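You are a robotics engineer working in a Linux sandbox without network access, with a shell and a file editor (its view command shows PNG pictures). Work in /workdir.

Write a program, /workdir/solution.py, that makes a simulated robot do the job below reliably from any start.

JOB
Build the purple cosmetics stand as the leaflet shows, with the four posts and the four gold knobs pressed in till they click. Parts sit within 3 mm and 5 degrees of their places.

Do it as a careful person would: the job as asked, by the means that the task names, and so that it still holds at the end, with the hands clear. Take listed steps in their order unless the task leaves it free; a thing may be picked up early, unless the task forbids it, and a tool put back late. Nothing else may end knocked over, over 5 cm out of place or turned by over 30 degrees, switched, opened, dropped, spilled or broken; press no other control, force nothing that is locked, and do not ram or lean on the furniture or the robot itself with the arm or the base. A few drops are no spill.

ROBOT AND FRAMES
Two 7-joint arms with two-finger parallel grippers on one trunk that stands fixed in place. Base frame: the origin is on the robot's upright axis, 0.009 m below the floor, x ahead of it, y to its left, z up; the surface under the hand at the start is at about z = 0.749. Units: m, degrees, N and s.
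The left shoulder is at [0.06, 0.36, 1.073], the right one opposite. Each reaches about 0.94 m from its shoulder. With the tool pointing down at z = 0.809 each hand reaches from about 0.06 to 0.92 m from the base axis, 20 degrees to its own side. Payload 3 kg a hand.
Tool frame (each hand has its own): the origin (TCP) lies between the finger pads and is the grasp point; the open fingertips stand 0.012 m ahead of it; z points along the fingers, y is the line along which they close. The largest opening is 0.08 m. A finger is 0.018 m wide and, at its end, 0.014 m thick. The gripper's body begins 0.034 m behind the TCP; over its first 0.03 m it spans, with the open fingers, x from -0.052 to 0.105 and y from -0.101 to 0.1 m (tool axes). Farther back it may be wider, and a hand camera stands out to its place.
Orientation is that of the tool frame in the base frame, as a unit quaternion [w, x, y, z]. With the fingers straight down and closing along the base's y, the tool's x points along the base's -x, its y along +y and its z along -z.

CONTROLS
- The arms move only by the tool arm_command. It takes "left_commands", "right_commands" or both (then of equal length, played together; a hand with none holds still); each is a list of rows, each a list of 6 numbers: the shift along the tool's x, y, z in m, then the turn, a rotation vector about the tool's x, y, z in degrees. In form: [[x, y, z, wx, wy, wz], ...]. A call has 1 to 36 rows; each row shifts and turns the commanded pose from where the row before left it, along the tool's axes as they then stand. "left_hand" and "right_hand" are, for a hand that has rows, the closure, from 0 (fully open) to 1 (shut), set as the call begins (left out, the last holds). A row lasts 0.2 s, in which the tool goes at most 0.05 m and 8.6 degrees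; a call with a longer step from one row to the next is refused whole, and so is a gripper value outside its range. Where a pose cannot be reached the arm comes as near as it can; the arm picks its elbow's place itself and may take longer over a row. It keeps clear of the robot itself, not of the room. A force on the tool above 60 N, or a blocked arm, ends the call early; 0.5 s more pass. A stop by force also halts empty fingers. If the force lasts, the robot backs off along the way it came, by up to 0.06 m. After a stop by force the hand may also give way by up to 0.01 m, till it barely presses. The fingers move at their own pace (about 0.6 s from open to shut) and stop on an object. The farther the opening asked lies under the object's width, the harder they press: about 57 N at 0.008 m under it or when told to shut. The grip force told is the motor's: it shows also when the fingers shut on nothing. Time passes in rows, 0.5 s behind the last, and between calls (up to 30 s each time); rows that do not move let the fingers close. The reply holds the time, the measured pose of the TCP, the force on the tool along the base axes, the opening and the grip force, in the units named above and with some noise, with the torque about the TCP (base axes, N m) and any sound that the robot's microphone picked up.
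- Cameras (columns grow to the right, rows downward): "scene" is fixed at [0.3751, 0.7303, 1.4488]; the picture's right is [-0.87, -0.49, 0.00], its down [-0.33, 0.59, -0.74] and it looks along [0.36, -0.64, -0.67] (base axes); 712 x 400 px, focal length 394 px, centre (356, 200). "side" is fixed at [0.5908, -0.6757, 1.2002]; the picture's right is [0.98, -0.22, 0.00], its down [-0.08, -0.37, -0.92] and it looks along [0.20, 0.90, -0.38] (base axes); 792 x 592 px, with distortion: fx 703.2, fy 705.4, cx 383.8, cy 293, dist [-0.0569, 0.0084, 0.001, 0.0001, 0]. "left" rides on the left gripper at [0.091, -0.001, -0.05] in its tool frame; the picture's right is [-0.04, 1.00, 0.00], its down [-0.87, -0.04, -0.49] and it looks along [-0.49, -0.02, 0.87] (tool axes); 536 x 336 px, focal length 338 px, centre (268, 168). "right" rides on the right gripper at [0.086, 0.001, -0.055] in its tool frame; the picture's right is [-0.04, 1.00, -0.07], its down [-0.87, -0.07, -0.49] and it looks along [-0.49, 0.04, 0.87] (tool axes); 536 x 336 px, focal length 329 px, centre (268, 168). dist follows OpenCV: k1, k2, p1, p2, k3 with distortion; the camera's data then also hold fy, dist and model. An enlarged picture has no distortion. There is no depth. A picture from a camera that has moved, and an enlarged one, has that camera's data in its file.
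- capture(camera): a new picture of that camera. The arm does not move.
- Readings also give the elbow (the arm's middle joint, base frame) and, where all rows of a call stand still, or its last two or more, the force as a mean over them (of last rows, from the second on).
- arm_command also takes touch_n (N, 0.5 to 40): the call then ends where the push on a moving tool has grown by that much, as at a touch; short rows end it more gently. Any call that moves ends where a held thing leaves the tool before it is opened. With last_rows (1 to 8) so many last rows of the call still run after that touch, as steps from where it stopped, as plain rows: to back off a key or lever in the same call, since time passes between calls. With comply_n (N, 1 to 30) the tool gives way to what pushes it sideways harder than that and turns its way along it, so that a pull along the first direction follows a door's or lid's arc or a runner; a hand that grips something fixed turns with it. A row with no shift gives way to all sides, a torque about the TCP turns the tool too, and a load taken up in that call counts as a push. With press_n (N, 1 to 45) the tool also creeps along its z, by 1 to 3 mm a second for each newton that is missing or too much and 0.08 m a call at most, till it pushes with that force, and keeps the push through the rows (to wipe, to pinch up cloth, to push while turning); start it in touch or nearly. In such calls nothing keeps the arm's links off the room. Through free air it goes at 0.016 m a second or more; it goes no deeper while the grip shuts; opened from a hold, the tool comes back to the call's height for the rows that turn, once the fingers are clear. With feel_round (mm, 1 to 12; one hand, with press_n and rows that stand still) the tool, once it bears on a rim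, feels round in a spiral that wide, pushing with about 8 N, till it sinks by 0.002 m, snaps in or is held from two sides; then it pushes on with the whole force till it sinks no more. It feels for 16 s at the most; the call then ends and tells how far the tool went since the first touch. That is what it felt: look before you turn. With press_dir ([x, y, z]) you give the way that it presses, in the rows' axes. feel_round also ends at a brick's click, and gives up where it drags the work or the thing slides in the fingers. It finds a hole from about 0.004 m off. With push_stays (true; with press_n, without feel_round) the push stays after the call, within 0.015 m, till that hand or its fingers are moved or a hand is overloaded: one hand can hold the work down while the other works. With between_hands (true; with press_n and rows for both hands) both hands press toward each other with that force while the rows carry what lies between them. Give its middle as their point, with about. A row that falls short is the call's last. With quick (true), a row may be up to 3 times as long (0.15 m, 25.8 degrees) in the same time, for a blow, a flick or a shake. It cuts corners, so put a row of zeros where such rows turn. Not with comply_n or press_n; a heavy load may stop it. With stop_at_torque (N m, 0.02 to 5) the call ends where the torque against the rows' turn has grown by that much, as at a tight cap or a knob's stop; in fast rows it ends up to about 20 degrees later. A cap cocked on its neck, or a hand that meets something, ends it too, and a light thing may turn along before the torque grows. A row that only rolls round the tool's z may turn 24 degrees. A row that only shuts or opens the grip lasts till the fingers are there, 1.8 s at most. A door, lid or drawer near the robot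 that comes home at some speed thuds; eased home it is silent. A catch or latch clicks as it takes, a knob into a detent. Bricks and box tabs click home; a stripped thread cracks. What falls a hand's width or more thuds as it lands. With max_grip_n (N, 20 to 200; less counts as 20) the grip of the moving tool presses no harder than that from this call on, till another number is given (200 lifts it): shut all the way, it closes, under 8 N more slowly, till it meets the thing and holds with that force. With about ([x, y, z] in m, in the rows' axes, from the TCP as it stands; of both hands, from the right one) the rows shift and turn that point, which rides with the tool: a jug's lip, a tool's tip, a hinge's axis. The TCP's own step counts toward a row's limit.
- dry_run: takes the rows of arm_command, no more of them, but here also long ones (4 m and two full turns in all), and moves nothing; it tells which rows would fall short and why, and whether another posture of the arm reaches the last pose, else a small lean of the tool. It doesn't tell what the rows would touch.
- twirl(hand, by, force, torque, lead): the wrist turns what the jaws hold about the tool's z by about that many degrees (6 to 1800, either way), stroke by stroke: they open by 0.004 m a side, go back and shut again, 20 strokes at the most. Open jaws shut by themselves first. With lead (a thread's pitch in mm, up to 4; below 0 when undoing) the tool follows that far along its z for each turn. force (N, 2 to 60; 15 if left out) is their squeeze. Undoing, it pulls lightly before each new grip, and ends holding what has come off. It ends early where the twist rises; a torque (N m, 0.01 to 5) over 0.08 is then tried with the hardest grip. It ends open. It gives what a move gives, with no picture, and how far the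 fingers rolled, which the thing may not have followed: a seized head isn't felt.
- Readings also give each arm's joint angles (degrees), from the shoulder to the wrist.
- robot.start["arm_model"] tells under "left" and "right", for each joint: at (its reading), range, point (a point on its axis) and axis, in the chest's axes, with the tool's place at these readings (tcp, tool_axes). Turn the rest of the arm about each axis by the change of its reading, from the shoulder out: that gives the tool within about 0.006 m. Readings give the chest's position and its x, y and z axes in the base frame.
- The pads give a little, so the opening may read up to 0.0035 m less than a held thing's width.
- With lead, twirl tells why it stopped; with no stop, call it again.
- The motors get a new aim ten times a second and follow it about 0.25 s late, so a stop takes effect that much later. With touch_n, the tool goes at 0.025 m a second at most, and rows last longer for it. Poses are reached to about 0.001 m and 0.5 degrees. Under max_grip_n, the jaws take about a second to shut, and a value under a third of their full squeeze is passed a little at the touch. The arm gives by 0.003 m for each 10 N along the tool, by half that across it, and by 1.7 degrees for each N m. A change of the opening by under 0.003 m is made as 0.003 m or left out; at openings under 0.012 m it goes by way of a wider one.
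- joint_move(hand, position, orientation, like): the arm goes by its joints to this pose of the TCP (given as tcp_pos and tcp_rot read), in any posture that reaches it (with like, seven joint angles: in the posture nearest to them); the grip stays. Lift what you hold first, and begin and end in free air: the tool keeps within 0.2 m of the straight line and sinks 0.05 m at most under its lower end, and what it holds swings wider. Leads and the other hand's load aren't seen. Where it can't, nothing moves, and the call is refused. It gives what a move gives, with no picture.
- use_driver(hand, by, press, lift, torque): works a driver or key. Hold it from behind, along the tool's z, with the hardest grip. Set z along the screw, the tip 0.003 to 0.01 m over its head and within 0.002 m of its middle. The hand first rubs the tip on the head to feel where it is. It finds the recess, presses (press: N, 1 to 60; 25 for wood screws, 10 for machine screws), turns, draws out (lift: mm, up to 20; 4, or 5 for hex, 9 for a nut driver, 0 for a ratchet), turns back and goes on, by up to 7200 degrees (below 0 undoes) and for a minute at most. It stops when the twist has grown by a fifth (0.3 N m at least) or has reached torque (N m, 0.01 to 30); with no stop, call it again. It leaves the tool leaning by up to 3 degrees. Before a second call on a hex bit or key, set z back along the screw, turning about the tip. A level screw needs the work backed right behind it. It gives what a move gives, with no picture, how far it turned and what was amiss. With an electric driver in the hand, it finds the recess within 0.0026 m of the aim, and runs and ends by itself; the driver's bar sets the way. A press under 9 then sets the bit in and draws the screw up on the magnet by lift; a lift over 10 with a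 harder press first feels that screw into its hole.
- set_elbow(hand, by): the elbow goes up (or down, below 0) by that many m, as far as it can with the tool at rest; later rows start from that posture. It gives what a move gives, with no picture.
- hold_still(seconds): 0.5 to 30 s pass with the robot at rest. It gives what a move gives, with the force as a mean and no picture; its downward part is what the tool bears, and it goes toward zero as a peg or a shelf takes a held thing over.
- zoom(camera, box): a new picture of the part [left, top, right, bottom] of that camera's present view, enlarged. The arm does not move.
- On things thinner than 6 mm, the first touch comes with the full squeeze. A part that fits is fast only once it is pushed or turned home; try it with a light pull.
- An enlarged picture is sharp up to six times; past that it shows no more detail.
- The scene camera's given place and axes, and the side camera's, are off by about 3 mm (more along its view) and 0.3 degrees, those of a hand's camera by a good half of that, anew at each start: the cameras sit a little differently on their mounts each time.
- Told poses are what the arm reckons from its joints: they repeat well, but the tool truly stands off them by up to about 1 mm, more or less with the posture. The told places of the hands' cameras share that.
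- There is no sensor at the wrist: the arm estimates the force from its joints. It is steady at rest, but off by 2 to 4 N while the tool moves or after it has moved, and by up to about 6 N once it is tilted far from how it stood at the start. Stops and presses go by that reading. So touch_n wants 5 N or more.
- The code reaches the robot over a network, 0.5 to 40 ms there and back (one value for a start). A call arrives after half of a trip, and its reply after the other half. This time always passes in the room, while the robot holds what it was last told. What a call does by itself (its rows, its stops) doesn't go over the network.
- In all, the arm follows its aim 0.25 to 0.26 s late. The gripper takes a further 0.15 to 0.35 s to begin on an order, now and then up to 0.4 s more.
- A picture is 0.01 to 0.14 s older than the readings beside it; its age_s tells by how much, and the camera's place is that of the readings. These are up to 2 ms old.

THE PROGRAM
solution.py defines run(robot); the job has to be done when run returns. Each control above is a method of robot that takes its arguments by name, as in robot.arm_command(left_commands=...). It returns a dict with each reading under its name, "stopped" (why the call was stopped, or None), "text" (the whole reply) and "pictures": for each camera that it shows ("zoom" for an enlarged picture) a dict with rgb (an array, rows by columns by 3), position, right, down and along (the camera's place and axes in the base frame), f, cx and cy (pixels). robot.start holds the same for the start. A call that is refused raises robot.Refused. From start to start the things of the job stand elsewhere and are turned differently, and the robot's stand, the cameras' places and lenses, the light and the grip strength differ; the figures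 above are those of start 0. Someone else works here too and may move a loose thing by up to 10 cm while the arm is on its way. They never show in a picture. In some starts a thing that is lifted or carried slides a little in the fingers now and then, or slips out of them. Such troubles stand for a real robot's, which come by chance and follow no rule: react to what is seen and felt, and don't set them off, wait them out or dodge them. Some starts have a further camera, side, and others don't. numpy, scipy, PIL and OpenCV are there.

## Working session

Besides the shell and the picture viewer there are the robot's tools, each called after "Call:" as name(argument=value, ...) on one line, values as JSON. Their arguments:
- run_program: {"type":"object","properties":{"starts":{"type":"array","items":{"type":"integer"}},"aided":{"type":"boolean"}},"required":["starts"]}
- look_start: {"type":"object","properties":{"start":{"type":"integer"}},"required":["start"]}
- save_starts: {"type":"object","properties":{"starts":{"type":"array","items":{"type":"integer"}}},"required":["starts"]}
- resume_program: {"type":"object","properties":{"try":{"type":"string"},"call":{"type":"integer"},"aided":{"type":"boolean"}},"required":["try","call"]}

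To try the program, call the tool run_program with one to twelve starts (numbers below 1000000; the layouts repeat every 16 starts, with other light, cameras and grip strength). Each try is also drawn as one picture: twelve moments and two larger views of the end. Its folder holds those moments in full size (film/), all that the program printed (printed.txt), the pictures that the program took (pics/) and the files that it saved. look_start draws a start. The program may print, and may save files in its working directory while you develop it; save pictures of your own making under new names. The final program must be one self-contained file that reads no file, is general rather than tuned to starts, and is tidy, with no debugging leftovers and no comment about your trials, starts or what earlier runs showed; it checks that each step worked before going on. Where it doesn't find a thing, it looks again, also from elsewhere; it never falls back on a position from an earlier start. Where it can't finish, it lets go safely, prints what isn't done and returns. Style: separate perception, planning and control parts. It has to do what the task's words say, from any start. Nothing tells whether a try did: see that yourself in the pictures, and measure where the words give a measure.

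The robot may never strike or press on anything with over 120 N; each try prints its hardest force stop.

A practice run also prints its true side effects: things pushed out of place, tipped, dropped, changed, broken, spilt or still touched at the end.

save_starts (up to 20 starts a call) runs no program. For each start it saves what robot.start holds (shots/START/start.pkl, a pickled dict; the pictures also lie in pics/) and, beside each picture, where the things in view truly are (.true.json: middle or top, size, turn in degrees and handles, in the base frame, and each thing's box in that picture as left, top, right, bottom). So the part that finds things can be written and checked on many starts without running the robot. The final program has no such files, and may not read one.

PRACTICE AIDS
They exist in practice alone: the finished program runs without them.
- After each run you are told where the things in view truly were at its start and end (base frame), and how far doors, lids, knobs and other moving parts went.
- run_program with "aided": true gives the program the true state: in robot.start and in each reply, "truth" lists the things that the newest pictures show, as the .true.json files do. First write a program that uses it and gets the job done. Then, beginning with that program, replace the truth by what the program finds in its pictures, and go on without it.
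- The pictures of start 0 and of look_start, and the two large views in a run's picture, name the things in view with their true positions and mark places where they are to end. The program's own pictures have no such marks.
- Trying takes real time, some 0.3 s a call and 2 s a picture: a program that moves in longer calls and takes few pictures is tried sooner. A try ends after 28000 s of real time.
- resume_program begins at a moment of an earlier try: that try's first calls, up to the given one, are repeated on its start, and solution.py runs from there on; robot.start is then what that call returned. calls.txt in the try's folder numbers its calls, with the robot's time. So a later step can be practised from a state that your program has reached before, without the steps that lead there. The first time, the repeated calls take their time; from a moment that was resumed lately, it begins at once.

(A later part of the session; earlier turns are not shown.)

```bash
cd /workdir && wc -l src/*.py && cat src/a_geometry.py src/b_fit.py
```

```text
  339 src/a_geometry.py
  270 src/b_fit.py
  335 src/c_find.py
  175 src/d_motion.py
  258 src/e_plan.py
  198 src/f_control.py
  411 src/g_task.py
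 1986 total
"""Builds the cosmetics stand: four posts into the dark shelf, the light shelf on them, four knobs on top.

Geometry    poses, and solid models of the parts and of the hand
Perception  finds those models in the pictures and fits them to the edges there
Planning    chooses arms, grasps, viewpoints, places and paths that are in reach and clear
Control     moves the arms, grips, presses and takes pictures
Task        the leaflet's steps, each checked and tried again if it went wrong

Lengths are in metres, except in the models' tables (mm). A pose is a 4 x 4 matrix in the base frame.
"""
from collections import Counter
from dataclasses import dataclass, field, replace
from functools import cached_property, lru_cache
from itertools import product

import cv2
import numpy as np
from scipy import ndimage
from scipy.linalg import block_diag
from scipy.spatial.transform import Rotation

# ======================================================================================================
# Geometry
# ======================================================================================================

MM = 0.001
DEG = np.pi / 180
X, Y, Z = np.eye(3)


def norm(v):
    return np.linalg.norm(v, axis=-1)


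def unit(v):
    return v / np.maximum(norm(v), 1e-12)[..., None]


def heading(angle):
    """The level unit vector(s) at this angle from the x axis."""
    return np.stack([np.cos(angle), np.sin(angle), np.zeros_like(angle)], -1)


def bearing(v):
    return np.arctan2(v[..., 1], v[..., 0])


def wrap(angle):
    return (angle + np.pi) % (2 * np.pi) - np.pi


def grid(*axes):
    return np.stack(np.meshgrid(*axes, indexing="ij"), -1).reshape(-1, len(axes)).astype(float)


def span(half, step):
    n = int(half / step + 1e-6)
    return np.arange(-n, n + 1) * step


def shift(v):
    v = np.asarray(v, float)
    pose = np.tile(np.eye(4), v.shape[:-1] + (1, 1))
    pose[..., :3, 3] = v
    return pose


def turn(axis, angle=1.0):
    """Pose(s) turned by the rotation vector axis * angle."""
    v = np.asarray(angle, float)[..., None] * axis
    pose = np.tile(np.eye(4), v.shape[:-1] + (1, 1))
    pose[..., :3, :3] = Rotation.from_rotvec(v.reshape(-1, 3)).as_matrix().reshape(v.shape[:-1] + (3, 3))
    return pose


def rotvec(pose):
    return Rotation.from_matrix(pose[..., :3, :3]).as_rotvec()


def swing(a, b):
    """The shortest rotation vector that takes unit vector a to b."""
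    axis = np.cross(a, b)
    return unit(axis) * np.arctan2(norm(axis), np.sum(a * b, -1))[..., None]


def about(point, pose):
    return shift(point) @ pose @ shift(-point)


def inverse(pose):
    return np.linalg.inv(pose)


def origin(pose):
    return pose[..., :3, 3]


def apply(pose, points):
    """Points through one pose, or (n, 3) points through each of many."""
    moved = np.asarray(points) @ np.swapaxes(pose[..., :3, :3], -1, -2)
    return moved + (origin(pose) if pose.ndim == 2 else origin(pose)[..., None, :])


def line(a, b, spacing):
    n = max(1, int(round(norm(b - a) / spacing)))
    return a + (np.arange(n)[:, None] + 0.5) / n * (b - a)


def spokes(radius, spacing):
    n = max(8, int(2 * np.pi * radius / spacing))
    return heading(np.arange(n) * 2 * np.pi / n)


def segment_distance(a, b, points):
    """Distances (m, n) from m segments a-b to n points."""
    along, offset = (b - a)[:, None], points - a[:, None]
    t = np.clip(np.sum(offset * along, -1) / np.sum(along * along, -1), 0, 1)
    return norm(offset - t[..., None] * along)


class Shape:
    """A solid made of boxes and of turned pieces whose axes run along z.

    turned: (x, y, [(radius, z), ...] from the foot up);  boxes: (x0, x1, y0, y1, z0, z1);
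    holes: (x, y, (radius, z) of the mouth, (radius, z) where the bore begins).
    """

    def __init__(self, name, colour=None, turned=(), boxes=(), holes=()):
        self.name, self.colour = name, colour
        self.boxes = np.reshape(boxes, (-1, 3, 2)) * MM
        self.rims = np.reshape([(x, y, *p) for x, y, profile in turned for p in profile], (-1, 4)) * MM
        self.cones = np.reshape([(x, y, *a, *b) for x, y, profile in turned
                                 for a, b in zip(profile, profile[1:]) if b[1] > a[1]], (-1, 6)) * MM
        self.holes = np.reshape([(x, y, *mouth, *bore) for x, y, mouth, bore in holes], (-1, 6)) * MM

    @lru_cache(maxsize=None)
    def surface(self, spacing):
        """Points all over the surface."""
        points = []
        for a, b in zip(self.rims, self.rims[1:]):
            if np.all(a[:2] == b[:2]):
                points += [(x, y, z) + r * spokes(r, spacing)
                           for x, y, r, z in np.linspace(a, b, int(norm(b - a) / spacing) + 2)]
        for box in self.boxes:
            ticks = [np.linspace(a, b, int((b - a) / spacing) + 2) for a, b in box]
            points += [grid(*ticks[:k], box[k], *ticks[k + 1:]) for k in range(3)]
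        return np.unique(np.concatenate(points), axis=0)

    @property
    def skin(self):
        return self.surface(9 * MM)

    @property
    def round(self):
        return not len(self.boxes)

    @cached_property
    def middle(self):
        return Z * (self.skin[:, 2].min() + self.skin[:, 2].max()) / 2

    def distance(self, points):
        """About how far points lie outside the solid (below 0: inside)."""
        x, y, z = np.moveaxis(points, -1, 0)
        gaps = [[np.abs(v - (a + b) / 2) - (b - a) / 2 for v, (a, b) in zip((x, y, z), box.tolist())]
                for box in self.boxes]
        gaps += [[np.hypot(x - cx, y - cy) - max(r0, r1), np.abs(z - (z0 + z1) / 2) - (z1 - z0) / 2]
                 for cx, cy, r0, z0, r1, z1 in self.cones.tolist()]
        return np.min([np.sqrt(sum(np.maximum(g, 0) ** 2 for g in gap)) + np.minimum(np.max(gap, 0), 0)
                       for gap in gaps], 0)

    def blocks(self, eye, points, slack=0.08 * MM):
        """Whether the solid, shrunk by slack, lies between the eye and each point."""
        ray = points - eye
        ray = np.where(np.abs(ray) < 1e-9, 1e-9, ray)[:, None]
        ends = [(self.boxes[..., k] + s - eye) / ray for k, s in enumerate((slack, -slack))]
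        in_box = np.maximum(np.minimum(*ends).max(-1), 0) < np.minimum(np.maximum(*ends).min(-1), 1)
        x, y, r0, z0, r1, z1 = self.cones.T
        dx, dy, dz = np.moveaxis(ray, -1, 0)
        ends = (z0 + slack - eye[2]) / dz, (z1 - slack - eye[2]) / dz
        first, last = np.maximum(np.minimum(*ends), 0), np.minimum(np.maximum(*ends), 1)
        slope = (r1 - r0) / (z1 - z0)
        ex, ey, er = eye[0] - x, eye[1] - y, r0 - slack + slope * (eye[2] - z0)
        a, b = dx ** 2 + dy ** 2 - (slope * dz) ** 2, ex * dx + ey * dy - er * slope * dz
        nearest = np.clip(-b / np.where(np.abs(a) < 1e-12, 1e-12, a), first, last)
        depth = np.min([a * t * t + 2 * b * t for t in (first, nearest, last)], 0) + ex ** 2 + ey ** 2 - er ** 2
        return in_box.any(1) | ((first < last) & (depth < 0)).any(1)

    def edges(self, eye, spacing, with_boxes):
        """Points and tangents of the edges and outlines that face the eye, hidden ones too."""
        pieces = []
        for x, y, r, z in np.concatenate([self.rims, self.holes[:, :4]]):
            out = spokes(r, spacing)
            pieces.append(((x, y, z) + r * out, np.cross(Z, out)))
        for x, y, mouth, level, r, z in self.holes:
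            out = spokes(r, spacing)
            ray = eye - (x, y, z) - r * out
            through = norm((r * out + ray * (level - z) / ray[:, 2:])[:, :2]) < mouth - 0.5 * MM
            if z != level:
                pieces.append(((x, y, z) + r * out[through], np.cross(Z, out[through])))
        segments = []
        for x, y, r0, z0, r1, z1 in self.cones:
            to_eye = eye - (x, y, z0)
            cosine = (r0 + (r1 - r0) / (z1 - z0) * to_eye[2]) / max(norm(to_eye[:2]), 1e-9)
            if abs(cosine) < 1:
                for out in heading(bearing(to_eye) + np.arccos(cosine) * np.array([-1, 1])):
                    segments.append(((x, y, z0) + r0 * out, (x, y, z1) + r1 * out))
        for box in self.boxes if with_boxes else ():
            corners = grid(*box)
            segments += [(corners[i], corners[i + k]) for i in range(8) for k in (2, 4)
                         if not i & k and norm(corners[i + k] - corners[i]) > 0.03]
        for a, b in segments:
            points = line(a, b, spacing)
            pieces.append((points, np.tile(unit(b - a), (len(points), 1))))
        return [np.concatenate(column) for column in zip(*pieces)]


@dataclass(eq=False)
class Body:
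    """A shape at a pose and size."""
    shape: Shape
    pose: np.ndarray
    scale: float = 1.0

    def at(self, local):
        return apply(self.pose, np.asarray(local) * self.scale)

    def local(self, points):
        return (points - origin(self.pose)) @ self.pose[:3, :3] / self.scale

    def moved(self, motion):
        return replace(self, pose=motion @ self.pose)

    def blocks(self, eye, points, slack=0.08 * MM):
        return self.shape.blocks(self.local(eye), self.local(points), slack)

    def distance(self, points):
        return self.shape.distance(self.local(points)) * self.scale

    @property
    def centre(self):
        return self.at(self.shape.middle)

    @property
    def axis(self):
        return self.pose[:3, 2]

    @property
    def tilt(self):
        return np.arccos(np.clip(self.axis[2], -1, 1))

    @property
    def skin(self):
        return self.at(self.shape.skin)


def motion_between(body, pose):
    """The least motion that takes the body to the pose, or to one in which it looks the same."""
    if body.shape.round:
        return shift(origin(pose)) @ turn(swing(body.axis, pose[:3, 2])) @ shift(-origin(body.pose))
    return pose @ turn(Z, np.pi * (pose[:3, 0] @ body.pose[:3, 0] < 0)) @ inverse(body.pose)


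# The kit at its usual size; the size at hand is measured.
CORNERS = [(93.7, 55.8), (-93.7, 55.8), (-93.7, -55.8), (93.7, -55.8)]
POST_PROFILE = [(6, 0), (7, 1), (7, 16), (9, 16), (9, 106), (5.5, 106), (5.5, 146), (3.5, 148)]
KNOB_PROFILE = [(11, 0), (11, 16), (8.5, 21), (3, 24)]
SOCKET_PROFILE = [(12, 0), (12, 32)]
TRAY = [(-84, 84, 54, 58, 0, 27), (-84, 84, -58, -54, 0, 27), (92, 96, -46, 46, 0, 27),
        (-96, -92, -46, 46, 0, 27), (-2, 2, -56, 56, 0, 27), (-92, 92, -54, 54, 0, 4)]

POST = Shape("post", "white", turned=[(0, 0, POST_PROFILE)])
KNOB = Shape("knob", "gold", turned=[(0, 0, KNOB_PROFILE)], holes=[(0, 0, (7.4, 0), (5.8, 1.5))])
BOTTOM = Shape("bottom shelf", "purple", [(x, y, SOCKET_PROFILE) for x, y in CORNERS], TRAY,
               [(x, y, (8.6, 32), (7.1, 30.5)) for x, y in CORNERS])
TOP = Shape("top shelf", "purple", [(x, y, SOCKET_PROFILE) for x, y in CORNERS], TRAY,
            [(x, y, (6, 32), (6, 32)) for x, y in CORNERS])
BOARD = Shape("board", "wood", boxes=[(-275, 275, -165, 165, 0, 14)])
RINGS = Shape("the board's rings", turned=[(x, y, [(15, 14), (15, 26), (8, 26)]) for x in (160, 230) for y in (0, 80)])

# The gripper with its camera, in the tool frame. A finger: (half width, from, to outward of its pad, from, to in z).
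FINGER = [(9, 0, 14, -8, 12), (10, 5, 21, -22, -8), (11, 0, 27, -36, -22)]
HAND_BOXES = [(-22, 22, -102, 102, -64, -32), (-32, 32, -104, 104, -128, -64), (-53, -20, -16, 16, -84, -38),
              (74, 108, -24, 24, -62, -40), (74, 120, -24, 24, -84, -54), (30, 80, -12, 12, -104, -66)]
WRIST = (0, 0, [(48, -280), (48, -128)])
WRIST_SWEEP = Shape("the space that the wrist's joints may take up",
                    turned=[(0, 0, [(135, -255), (150, -210), (132, -168), (95, -148)])])


@lru_cache(maxsize=None)
def hand_shape(opening_mm, whole):
    boxes = [(-w, w, *sorted((s * (opening_mm / 2 + a), s * (opening_mm / 2 + b))), z0, z1)
             for w, a, b, z0, z1 in FINGER for s in (-1, 1)]
    return Shape("hand", boxes=boxes + HAND_BOXES, turned=[WRIST]) if whole else Shape("fingers", boxes=boxes)


def hand(pose, opening):
    return Body(hand_shape(round(opening / MM), True), pose)


def fingers(pose, opening):
    return Body(hand_shape(round(opening / MM), False), pose)


# The leaflet's order: each part's shape, and the place of its foot from the bottom shelf's.
SEATS = [(shape, np.array(place) * MM) for shape, places in (
    (POST, [(x, y, 16) for x, y in CORNERS]), (TOP, [(0, 0, 122)]), (KNOB, [(x, y, 154) for x, y in CORNERS]))
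    for place in places]
TOP_SEAT = 4
TALLEST = 0.175     # about the height of the whole stand


@dataclass
class Scene:
    """What is known of the things on the table. A part in a hand is not among them."""
    board: Body
    bottom: Body
    loose: list = field(default_factory=list)
    seated: set = field(default_factory=set)        # the seats that have a part on them
    home: set = field(default_factory=set)          # those where it is all the way in

    def seat(self, number):
        """The part of this seat as it is to end."""
        shape, place = SEATS[number]
        return Body(shape, self.bottom.pose @ shift(place * self.bottom.scale), self.bottom.scale)

    def bodies(self, *without):
        """All but the board itself, and but these bodies or seat numbers."""
        parts = [body for body in (self.bottom, *self.loose) if body and body not in without]
        return [replace(self.board, shape=RINGS), *parts, *[self.seat(n) for n in self.seated if n not in without]]

    def lacks(self, shape, held):
        """How many parts of this shape are neither seated, nor loose, nor among the held shapes."""
        free_seats = sum(s is shape and n not in self.seated for n, (s, _) in enumerate(SEATS))
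        return free_seats - sum(body.shape is shape for body in self.loose) - held.count(shape)

    def due(self):
        """The seats of the leaflet's present step that are not done."""
        undone = [n for n in range(len(SEATS)) if n not in self.home]
        return [n for n in undone if SEATS[n][0] is SEATS[undone[0]][0]]


# ======================================================================================================
# Perception: pictures, and fitting a model to their edges
# ======================================================================================================

def ramp(value, low, high):
    return np.clip((value - low) / (high - low), 0, 1)


def sample(image, pixels):
    flat = pixels.reshape(-1, 2).astype(np.float32)
    rows = np.pad(flat, ((0, -len(flat) % 512 or 512), (0, 0))).reshape(-1, 512, 2)
    values = cv2.remap(image, rows, None, cv2.INTER_LINEAR, borderMode=cv2.BORDER_REPLICATE)
    return values.reshape((-1,) + image.shape[2:])[:len(flat)].reshape(pixels.shape[:-1] + image.shape[2:])


def slopes(image):
    return [cv2.Sobel(image, cv2.CV_32F, *order, scale=1 / 8) for order in ((1, 0), (0, 1))]


@dataclass(eq=False)
class View:
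    """A picture with its camera (x right, y down, z along), and the robot's parts that may hide things in it."""
    source: str
    rgb: np.ndarray
    pose: np.ndarray
    f: float
    middle: np.ndarray
    screens: list = field(default_factory=list)
    cast: tuple = (0.14, 0.29)      # the hue that this camera gives to the board; at first, that of pale wood
    maps: dict = field(default_factory=dict)

    @property
    def eye(self):
        return origin(self.pose)

    def project(self, points):
        q = (points - self.eye) @ self.pose[:3, :3]
        return self.middle + self.f * q[..., :2] / np.maximum(q[..., 2:], 1e-4)

    def pixel_size(self, points):
        return np.maximum((points - self.eye) @ self.pose[:3, 2], 0.03) / self.f

    def frames(self, pixels, border=3):
        return np.all((pixels > border) & (pixels < np.array(self.rgb.shape[1::-1]) - 1 - border), -1)

    def shows(self, points, others=()):
        """Which points are in the picture and hidden neither by the robot nor by the other bodies."""
        seen = self.frames(self.project(points))
        for bodies, slack in ((self.screens, -2 * MM), (others, -0.3 * MM)):
            for body in bodies:
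                seen[seen] = ~body.blocks(self.eye, points[seen], slack)
        return seen

    def kept(self, key, make):
        if key not in self.maps:
            self.maps[key] = make()
        return self.maps[key]

    def unscreened(self):
        """1 for the pixels that look past the robot's hands, else 0."""
        def make():
            mask = np.ones(self.rgb.shape[:2], np.float32)
            points = np.concatenate([body.skin for body in self.screens])
            points = points[self.frames(self.project(points), -20)]
            for (u, v), size in zip(self.project(points), self.pixel_size(points)):
                cv2.circle(mask, (int(u), int(v)), int(0.006 / size) + 1, 0, cv2.FILLED)
            return mask
        return self.kept("unscreened", make)

    def blurred(self, sigma):
        return self.kept(sigma, lambda: cv2.GaussianBlur(self.rgb.astype(np.float32), (0, 0), sigma))

    def tones(self):
        """Per pixel, how much redder and yellower than the board it is, and how bright; all as logarithms."""
        r, g, b = np.moveaxis(np.log(self.blurred(0.8) + 6), -1, 0)
        return np.dstack([r - g - self.cast[0], g - b - self.cast[1], g]).astype(np.float32)

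    def likeness(self, colour):
        """How much each pixel has this colour, 0 to about 1."""
        def make():
            red, yellow, bright = np.moveaxis(self.tones(), -1, 0)
            if colour == "purple":
                return ramp(yellow, -0.36, -0.52) * ramp(red, -0.16, -0.06)
            if colour == "white":
                return ramp(abs(yellow + 0.22), 0.19, 0.08) * ramp(abs(red + 0.08), 0.17, 0.08) * ramp(bright, 3.8, 4.2)
            if colour == "gold":
                return 4 * np.maximum(yellow - 0.8 * red, 0) * np.exp(1.3 * (bright - np.percentile(bright, 90)))
            hue = ramp(abs(yellow), 0.17, 0.09) * ramp(abs(red), 0.11, 0.05)
            return hue * ramp(bright - np.percentile(bright * hue, 95), -0.55, -0.25)
        return self.kept((colour, self.cast), make)

    def edge_field(self, colour, sigma):
        """Per pixel: the edge direction as (cos 2a, sin 2a), and the way out of the colour; both fade with contrast."""
        def make():
            image = self.blurred(sigma)
            gx, gy = [g * sigma / (image.mean(-1, keepdims=True) + 30) for g in slopes(image)]
            xx, yy, xy = [cv2.GaussianBlur(p.sum(-1), (0, 0), 0.7 * sigma) for p in (gx * gx, gy * gy, gx * gy)]
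            total = xx + yy + 0.02 ** 2
            cx, cy = [-g * sigma for g in slopes(cv2.GaussianBlur(self.likeness(colour), (0, 0), sigma))]
            size = np.hypot(cx, cy) + 0.15
            return np.dstack([(xx - yy) / total, 2 * xy / total, cx / size, cy / size]).astype(np.float32)
        return self.kept((colour, self.cast, sigma), make)


def octave(pixels):
    """The blur, out of a few, that suits a detail of so many pixels."""
    return float(0.8 * 1.5 ** np.clip(np.round(np.log(pixels / 0.8) / np.log(1.5)), 0, 7))


@dataclass
class Outline:
    """The edges of a body that a view should show."""
    view: View
    local: np.ndarray      # points on the body
    normal: np.ndarray     # across the edge in the picture; outward where it is the body's outline
    outer: np.ndarray      # whether it is
    found: np.ndarray = None      # the pixel where an edge was found
    strength: np.ndarray = None   # how clear that edge is, 0 to 1


def outline(body, view, others=(), gap=4):
    """The visible edges, a point about every gap pixels. The trays' rounded walls count only from afar."""
    size = view.pixel_size(body.centre)
    eye = body.local(view.eye)
    local, tangent = body.shape.edges(eye, max(gap * size, 0.7 * MM), gap * size > 3.5 * MM)
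    seen = view.frames(view.project(body.at(local)))
    local, tangent = local[seen], tangent[seen]
    lifted = local + 2.5 * MM * unit(eye - local)
    seen = ~body.shape.blocks(eye, lifted) & view.shows(body.at(lifted), others)
    sunk = body.shape.distance(local) < -1.2 * MM
    seen &= sunk | ~body.shape.blocks(eye, local)
    local, tangent = local[seen], tangent[seen]
    across = unit(np.cross(local - eye, tangent)) * max(1.5 * size, 0.6 * MM)
    ahead, behind = [body.shape.blocks(eye, eye + 3 * (local + s * across - eye), 0) for s in (1, -1)]
    across[ahead] *= -1
    normal = unit(view.project(body.at(local + tangent * MM)) - view.project(body.at(local)))[:, ::-1] * (1, -1)
    side = np.sum(normal * (view.project(body.at(local + across)) - view.project(body.at(local))), -1)
    return Outline(view, local, normal * np.sign(side)[:, None], ahead != behind)


def search(body, views, offsets, step, others=()):
    """Tries the body at all offsets, which lie step apart. Returns it at the best, and how well it matches there."""
    total, count = np.zeros(len(offsets)), 20
    for view in views:
        pixels = step / view.pixel_size(body.centre)
        edge = outline(body, view, others, gap=max(3, 1.3 * pixels))
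        nx, ny = edge.normal.T
        wanted = np.stack([nx * nx - ny * ny, 2 * nx * ny, nx * edge.outer, ny * edge.outer], -1)
        wanted[~edge.outer] *= 0.6
        pixel = view.project(body.at(edge.local) + offsets[:, None])
        seen = sample(view.edge_field(body.shape.colour, octave(0.5 * pixels)), pixel)
        total += np.einsum("onk,nk,on->o", seen, wanted, view.frames(pixel))
        count += len(nx)
    return body.moved(shift(offsets[total.argmax()])), total.max() / count


def trace(body, view, reach, others=()):
    """Looks across each edge of the body, reach to either side, for the edge in the picture."""
    edge = outline(body, view, others)
    points = body.at(edge.local)
    pixel = view.project(points)
    half = max(2.5, reach / view.pixel_size(points.mean(0) if len(points) else body.centre))
    sigma, step = octave(half / 7), half / 8
    across = pixel[:, None] + (np.arange(-12, 13) * step)[:, None] * edge.normal[:, None]
    along = edge.normal[:, None, ::-1] * (1, -1) * 1.2 * sigma
    before, on, after = [sample(view.blurred(sigma), across + k * along) for k in (-1, 0, 1)]
    level = on.mean((1, 2))[:, None] + 30
    slope = norm(np.gradient(before + on + after, axis=1)) / 3 / step * sigma / level
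    sideways = norm(after - before) / 2.4 / level
    clear = slope ** 2 / (slope ** 2 + 4 * sideways ** 2 + 0.012 ** 2)
    like = sample(view.likeness(body.shape.colour), across)
    leaves = np.clip(like[:, :-6] - like[:, 6:], -1, 1) * edge.outer[:, None]
    peak = (slope[:, 3:-3] >= slope[:, 2:-4]) & (slope[:, 3:-3] > slope[:, 4:-2])
    merit = peak * (np.sqrt(slope) * clear)[:, 3:-3] * np.exp(leaves - (np.arange(-9, 10) / 7) ** 2)
    i, k = np.arange(len(pixel)), merit.argmax(1) + 3
    a, b, c = slope[i, k - 1], slope[i, k], slope[i, k + 1]
    offset = (k - 12 + np.clip((c - a) / np.maximum(4 * b - 2 * a - 2 * c, 1e-9), -0.5, 0.5)) * step
    edge.found = pixel + offset[:, None] * edge.normal
    edge.strength = clear[i, k] * peak.any(1)
    return edge


def misfit(body, edge):
    """How far (m) each found edge lies from the model's, the way a point must go to close that, and pixel sizes."""
    view, points = edge.view, body.at(edge.local)
    pixel, size = view.project(points), view.pixel_size(points)
    depthwise = -np.sum(edge.normal * (pixel - view.middle), -1) / view.f
    way = np.column_stack([edge.normal, depthwise]) @ view.pose[:3, :3].T
    return np.sum(edge.normal * (edge.found - pixel), -1) * size, way, size


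def freedom(level=0.01, height=0.01, tilt=20 * DEG, yaw=20 * DEG, scale=1e-6):
    """How far a fit may be expected to shift, turn and resize a body."""
    return np.array([level, level, height, tilt, tilt, yaw, scale])


# How far a camera may be off in its own axes: anew with each posture of the arm, and for good on its mount.
POSTURE_DOUBT = np.repeat([0.6 * MM, 0.08 * DEG], 3)
MOUNT_DOUBT = np.array([2 * MM, 2 * MM, 4 * MM, 0.2 * DEG, 0.2 * DEG, 0.2 * DEG])


def adjusted(body, change):
    grown = replace(body, scale=body.scale * (1 + change[6]))
    return grown.moved(shift(change[:3]) @ about(body.centre, turn(change[3:6])) @ shift(body.centre - grown.centre))


def nudge(change):
    return shift(change[:3]) @ turn(change[3:])


@dataclass
class Fit:
    body: Body
    edges: list
    camera_errors: np.ndarray

    @property
    def views(self):
        return [edge.view for edge in self.edges]

    @cached_property
    def agreement(self):
        """Per view and edge point, whether the picture has a clear edge just there."""
        result = []
        for edge in self.edges:
            error, _, size = misfit(self.body, edge)
            result.append(edge.strength * (np.abs(error) < np.maximum(0.9 * size, 0.35 * MM)))
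        return result

    @property
    def quality(self):
        """The share of the expected edges that are there; the outline counts double."""
        weights = [1 + edge.outer for edge in self.edges]
        return sum(a @ w for a, w in zip(self.agreement, weights)) / (sum(w.sum() for w in weights) + 10)


def equations(body, edges):
    """The edges' misfits, how they change with the body and with each camera, their pixel sizes and strengths."""
    parts = []
    for k, edge in enumerate(edges):
        error, way, size = misfit(body, edge)
        points, axes = body.at(edge.local), edge.view.pose[:3, :3]
        lever = points - body.centre
        rates = np.zeros((len(points), 7 + 6 * len(edges)))
        rates[:, :7] = np.column_stack([way, np.cross(lever, way), np.sum(lever * way, -1)])
        rates[:, 7 + 6 * k:13 + 6 * k] = -np.hstack([way @ axes, np.cross(points - edge.view.eye, way) @ axes])
        parts.append((error, rates, size, edge.strength))
    return [np.concatenate(column) for column in zip(*parts)]


def refine(body, views, free, reach=0.003, others=(), doubt=POSTURE_DOUBT, mount_doubt=np.zeros(6)):
    """Draws the body, and the cameras within their doubt, onto the edges, looking in ever narrower bands."""
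    same_camera = [[a.source == b.source for a in views] for b in views]
    spread = np.kron(np.eye(len(views)), np.diag(doubt ** 2)) + np.kron(same_camera, np.diag(mount_doubt ** 2))
    prior = np.linalg.inv(block_diag(np.diag(free ** 2), spread))
    change, fitted, placed = np.zeros(len(prior)), body, views
    for band in np.geomspace(reach, 0.6 * MM, 5):
        edges = [trace(fitted, view, band, others) for view in placed]
        error, rates, size, strength = equations(fitted, edges)
        step = np.zeros_like(change)
        for tolerance in (0.8, 0.5, 0.3, 0.2, 0.2):
            left = (error - rates @ step) / np.maximum(tolerance * band, 0.6 * size)
            weight = strength / (1 + left ** 2) ** 2 / (size + 0.5 * MM) ** 2
            step = np.linalg.solve(rates.T * weight @ rates + prior, rates.T @ (weight * error) - prior @ change)
        change = change + step
        fitted = adjusted(body, change[:7])
        placed = [replace(view, pose=view.pose @ nudge(off)) for view, off in zip(views, change[7:].reshape(-1, 6))]
    return Fit(fitted, [replace(edge, view=view) for edge, view in zip(edges, placed)], change[7:].reshape(-1, 6))
```

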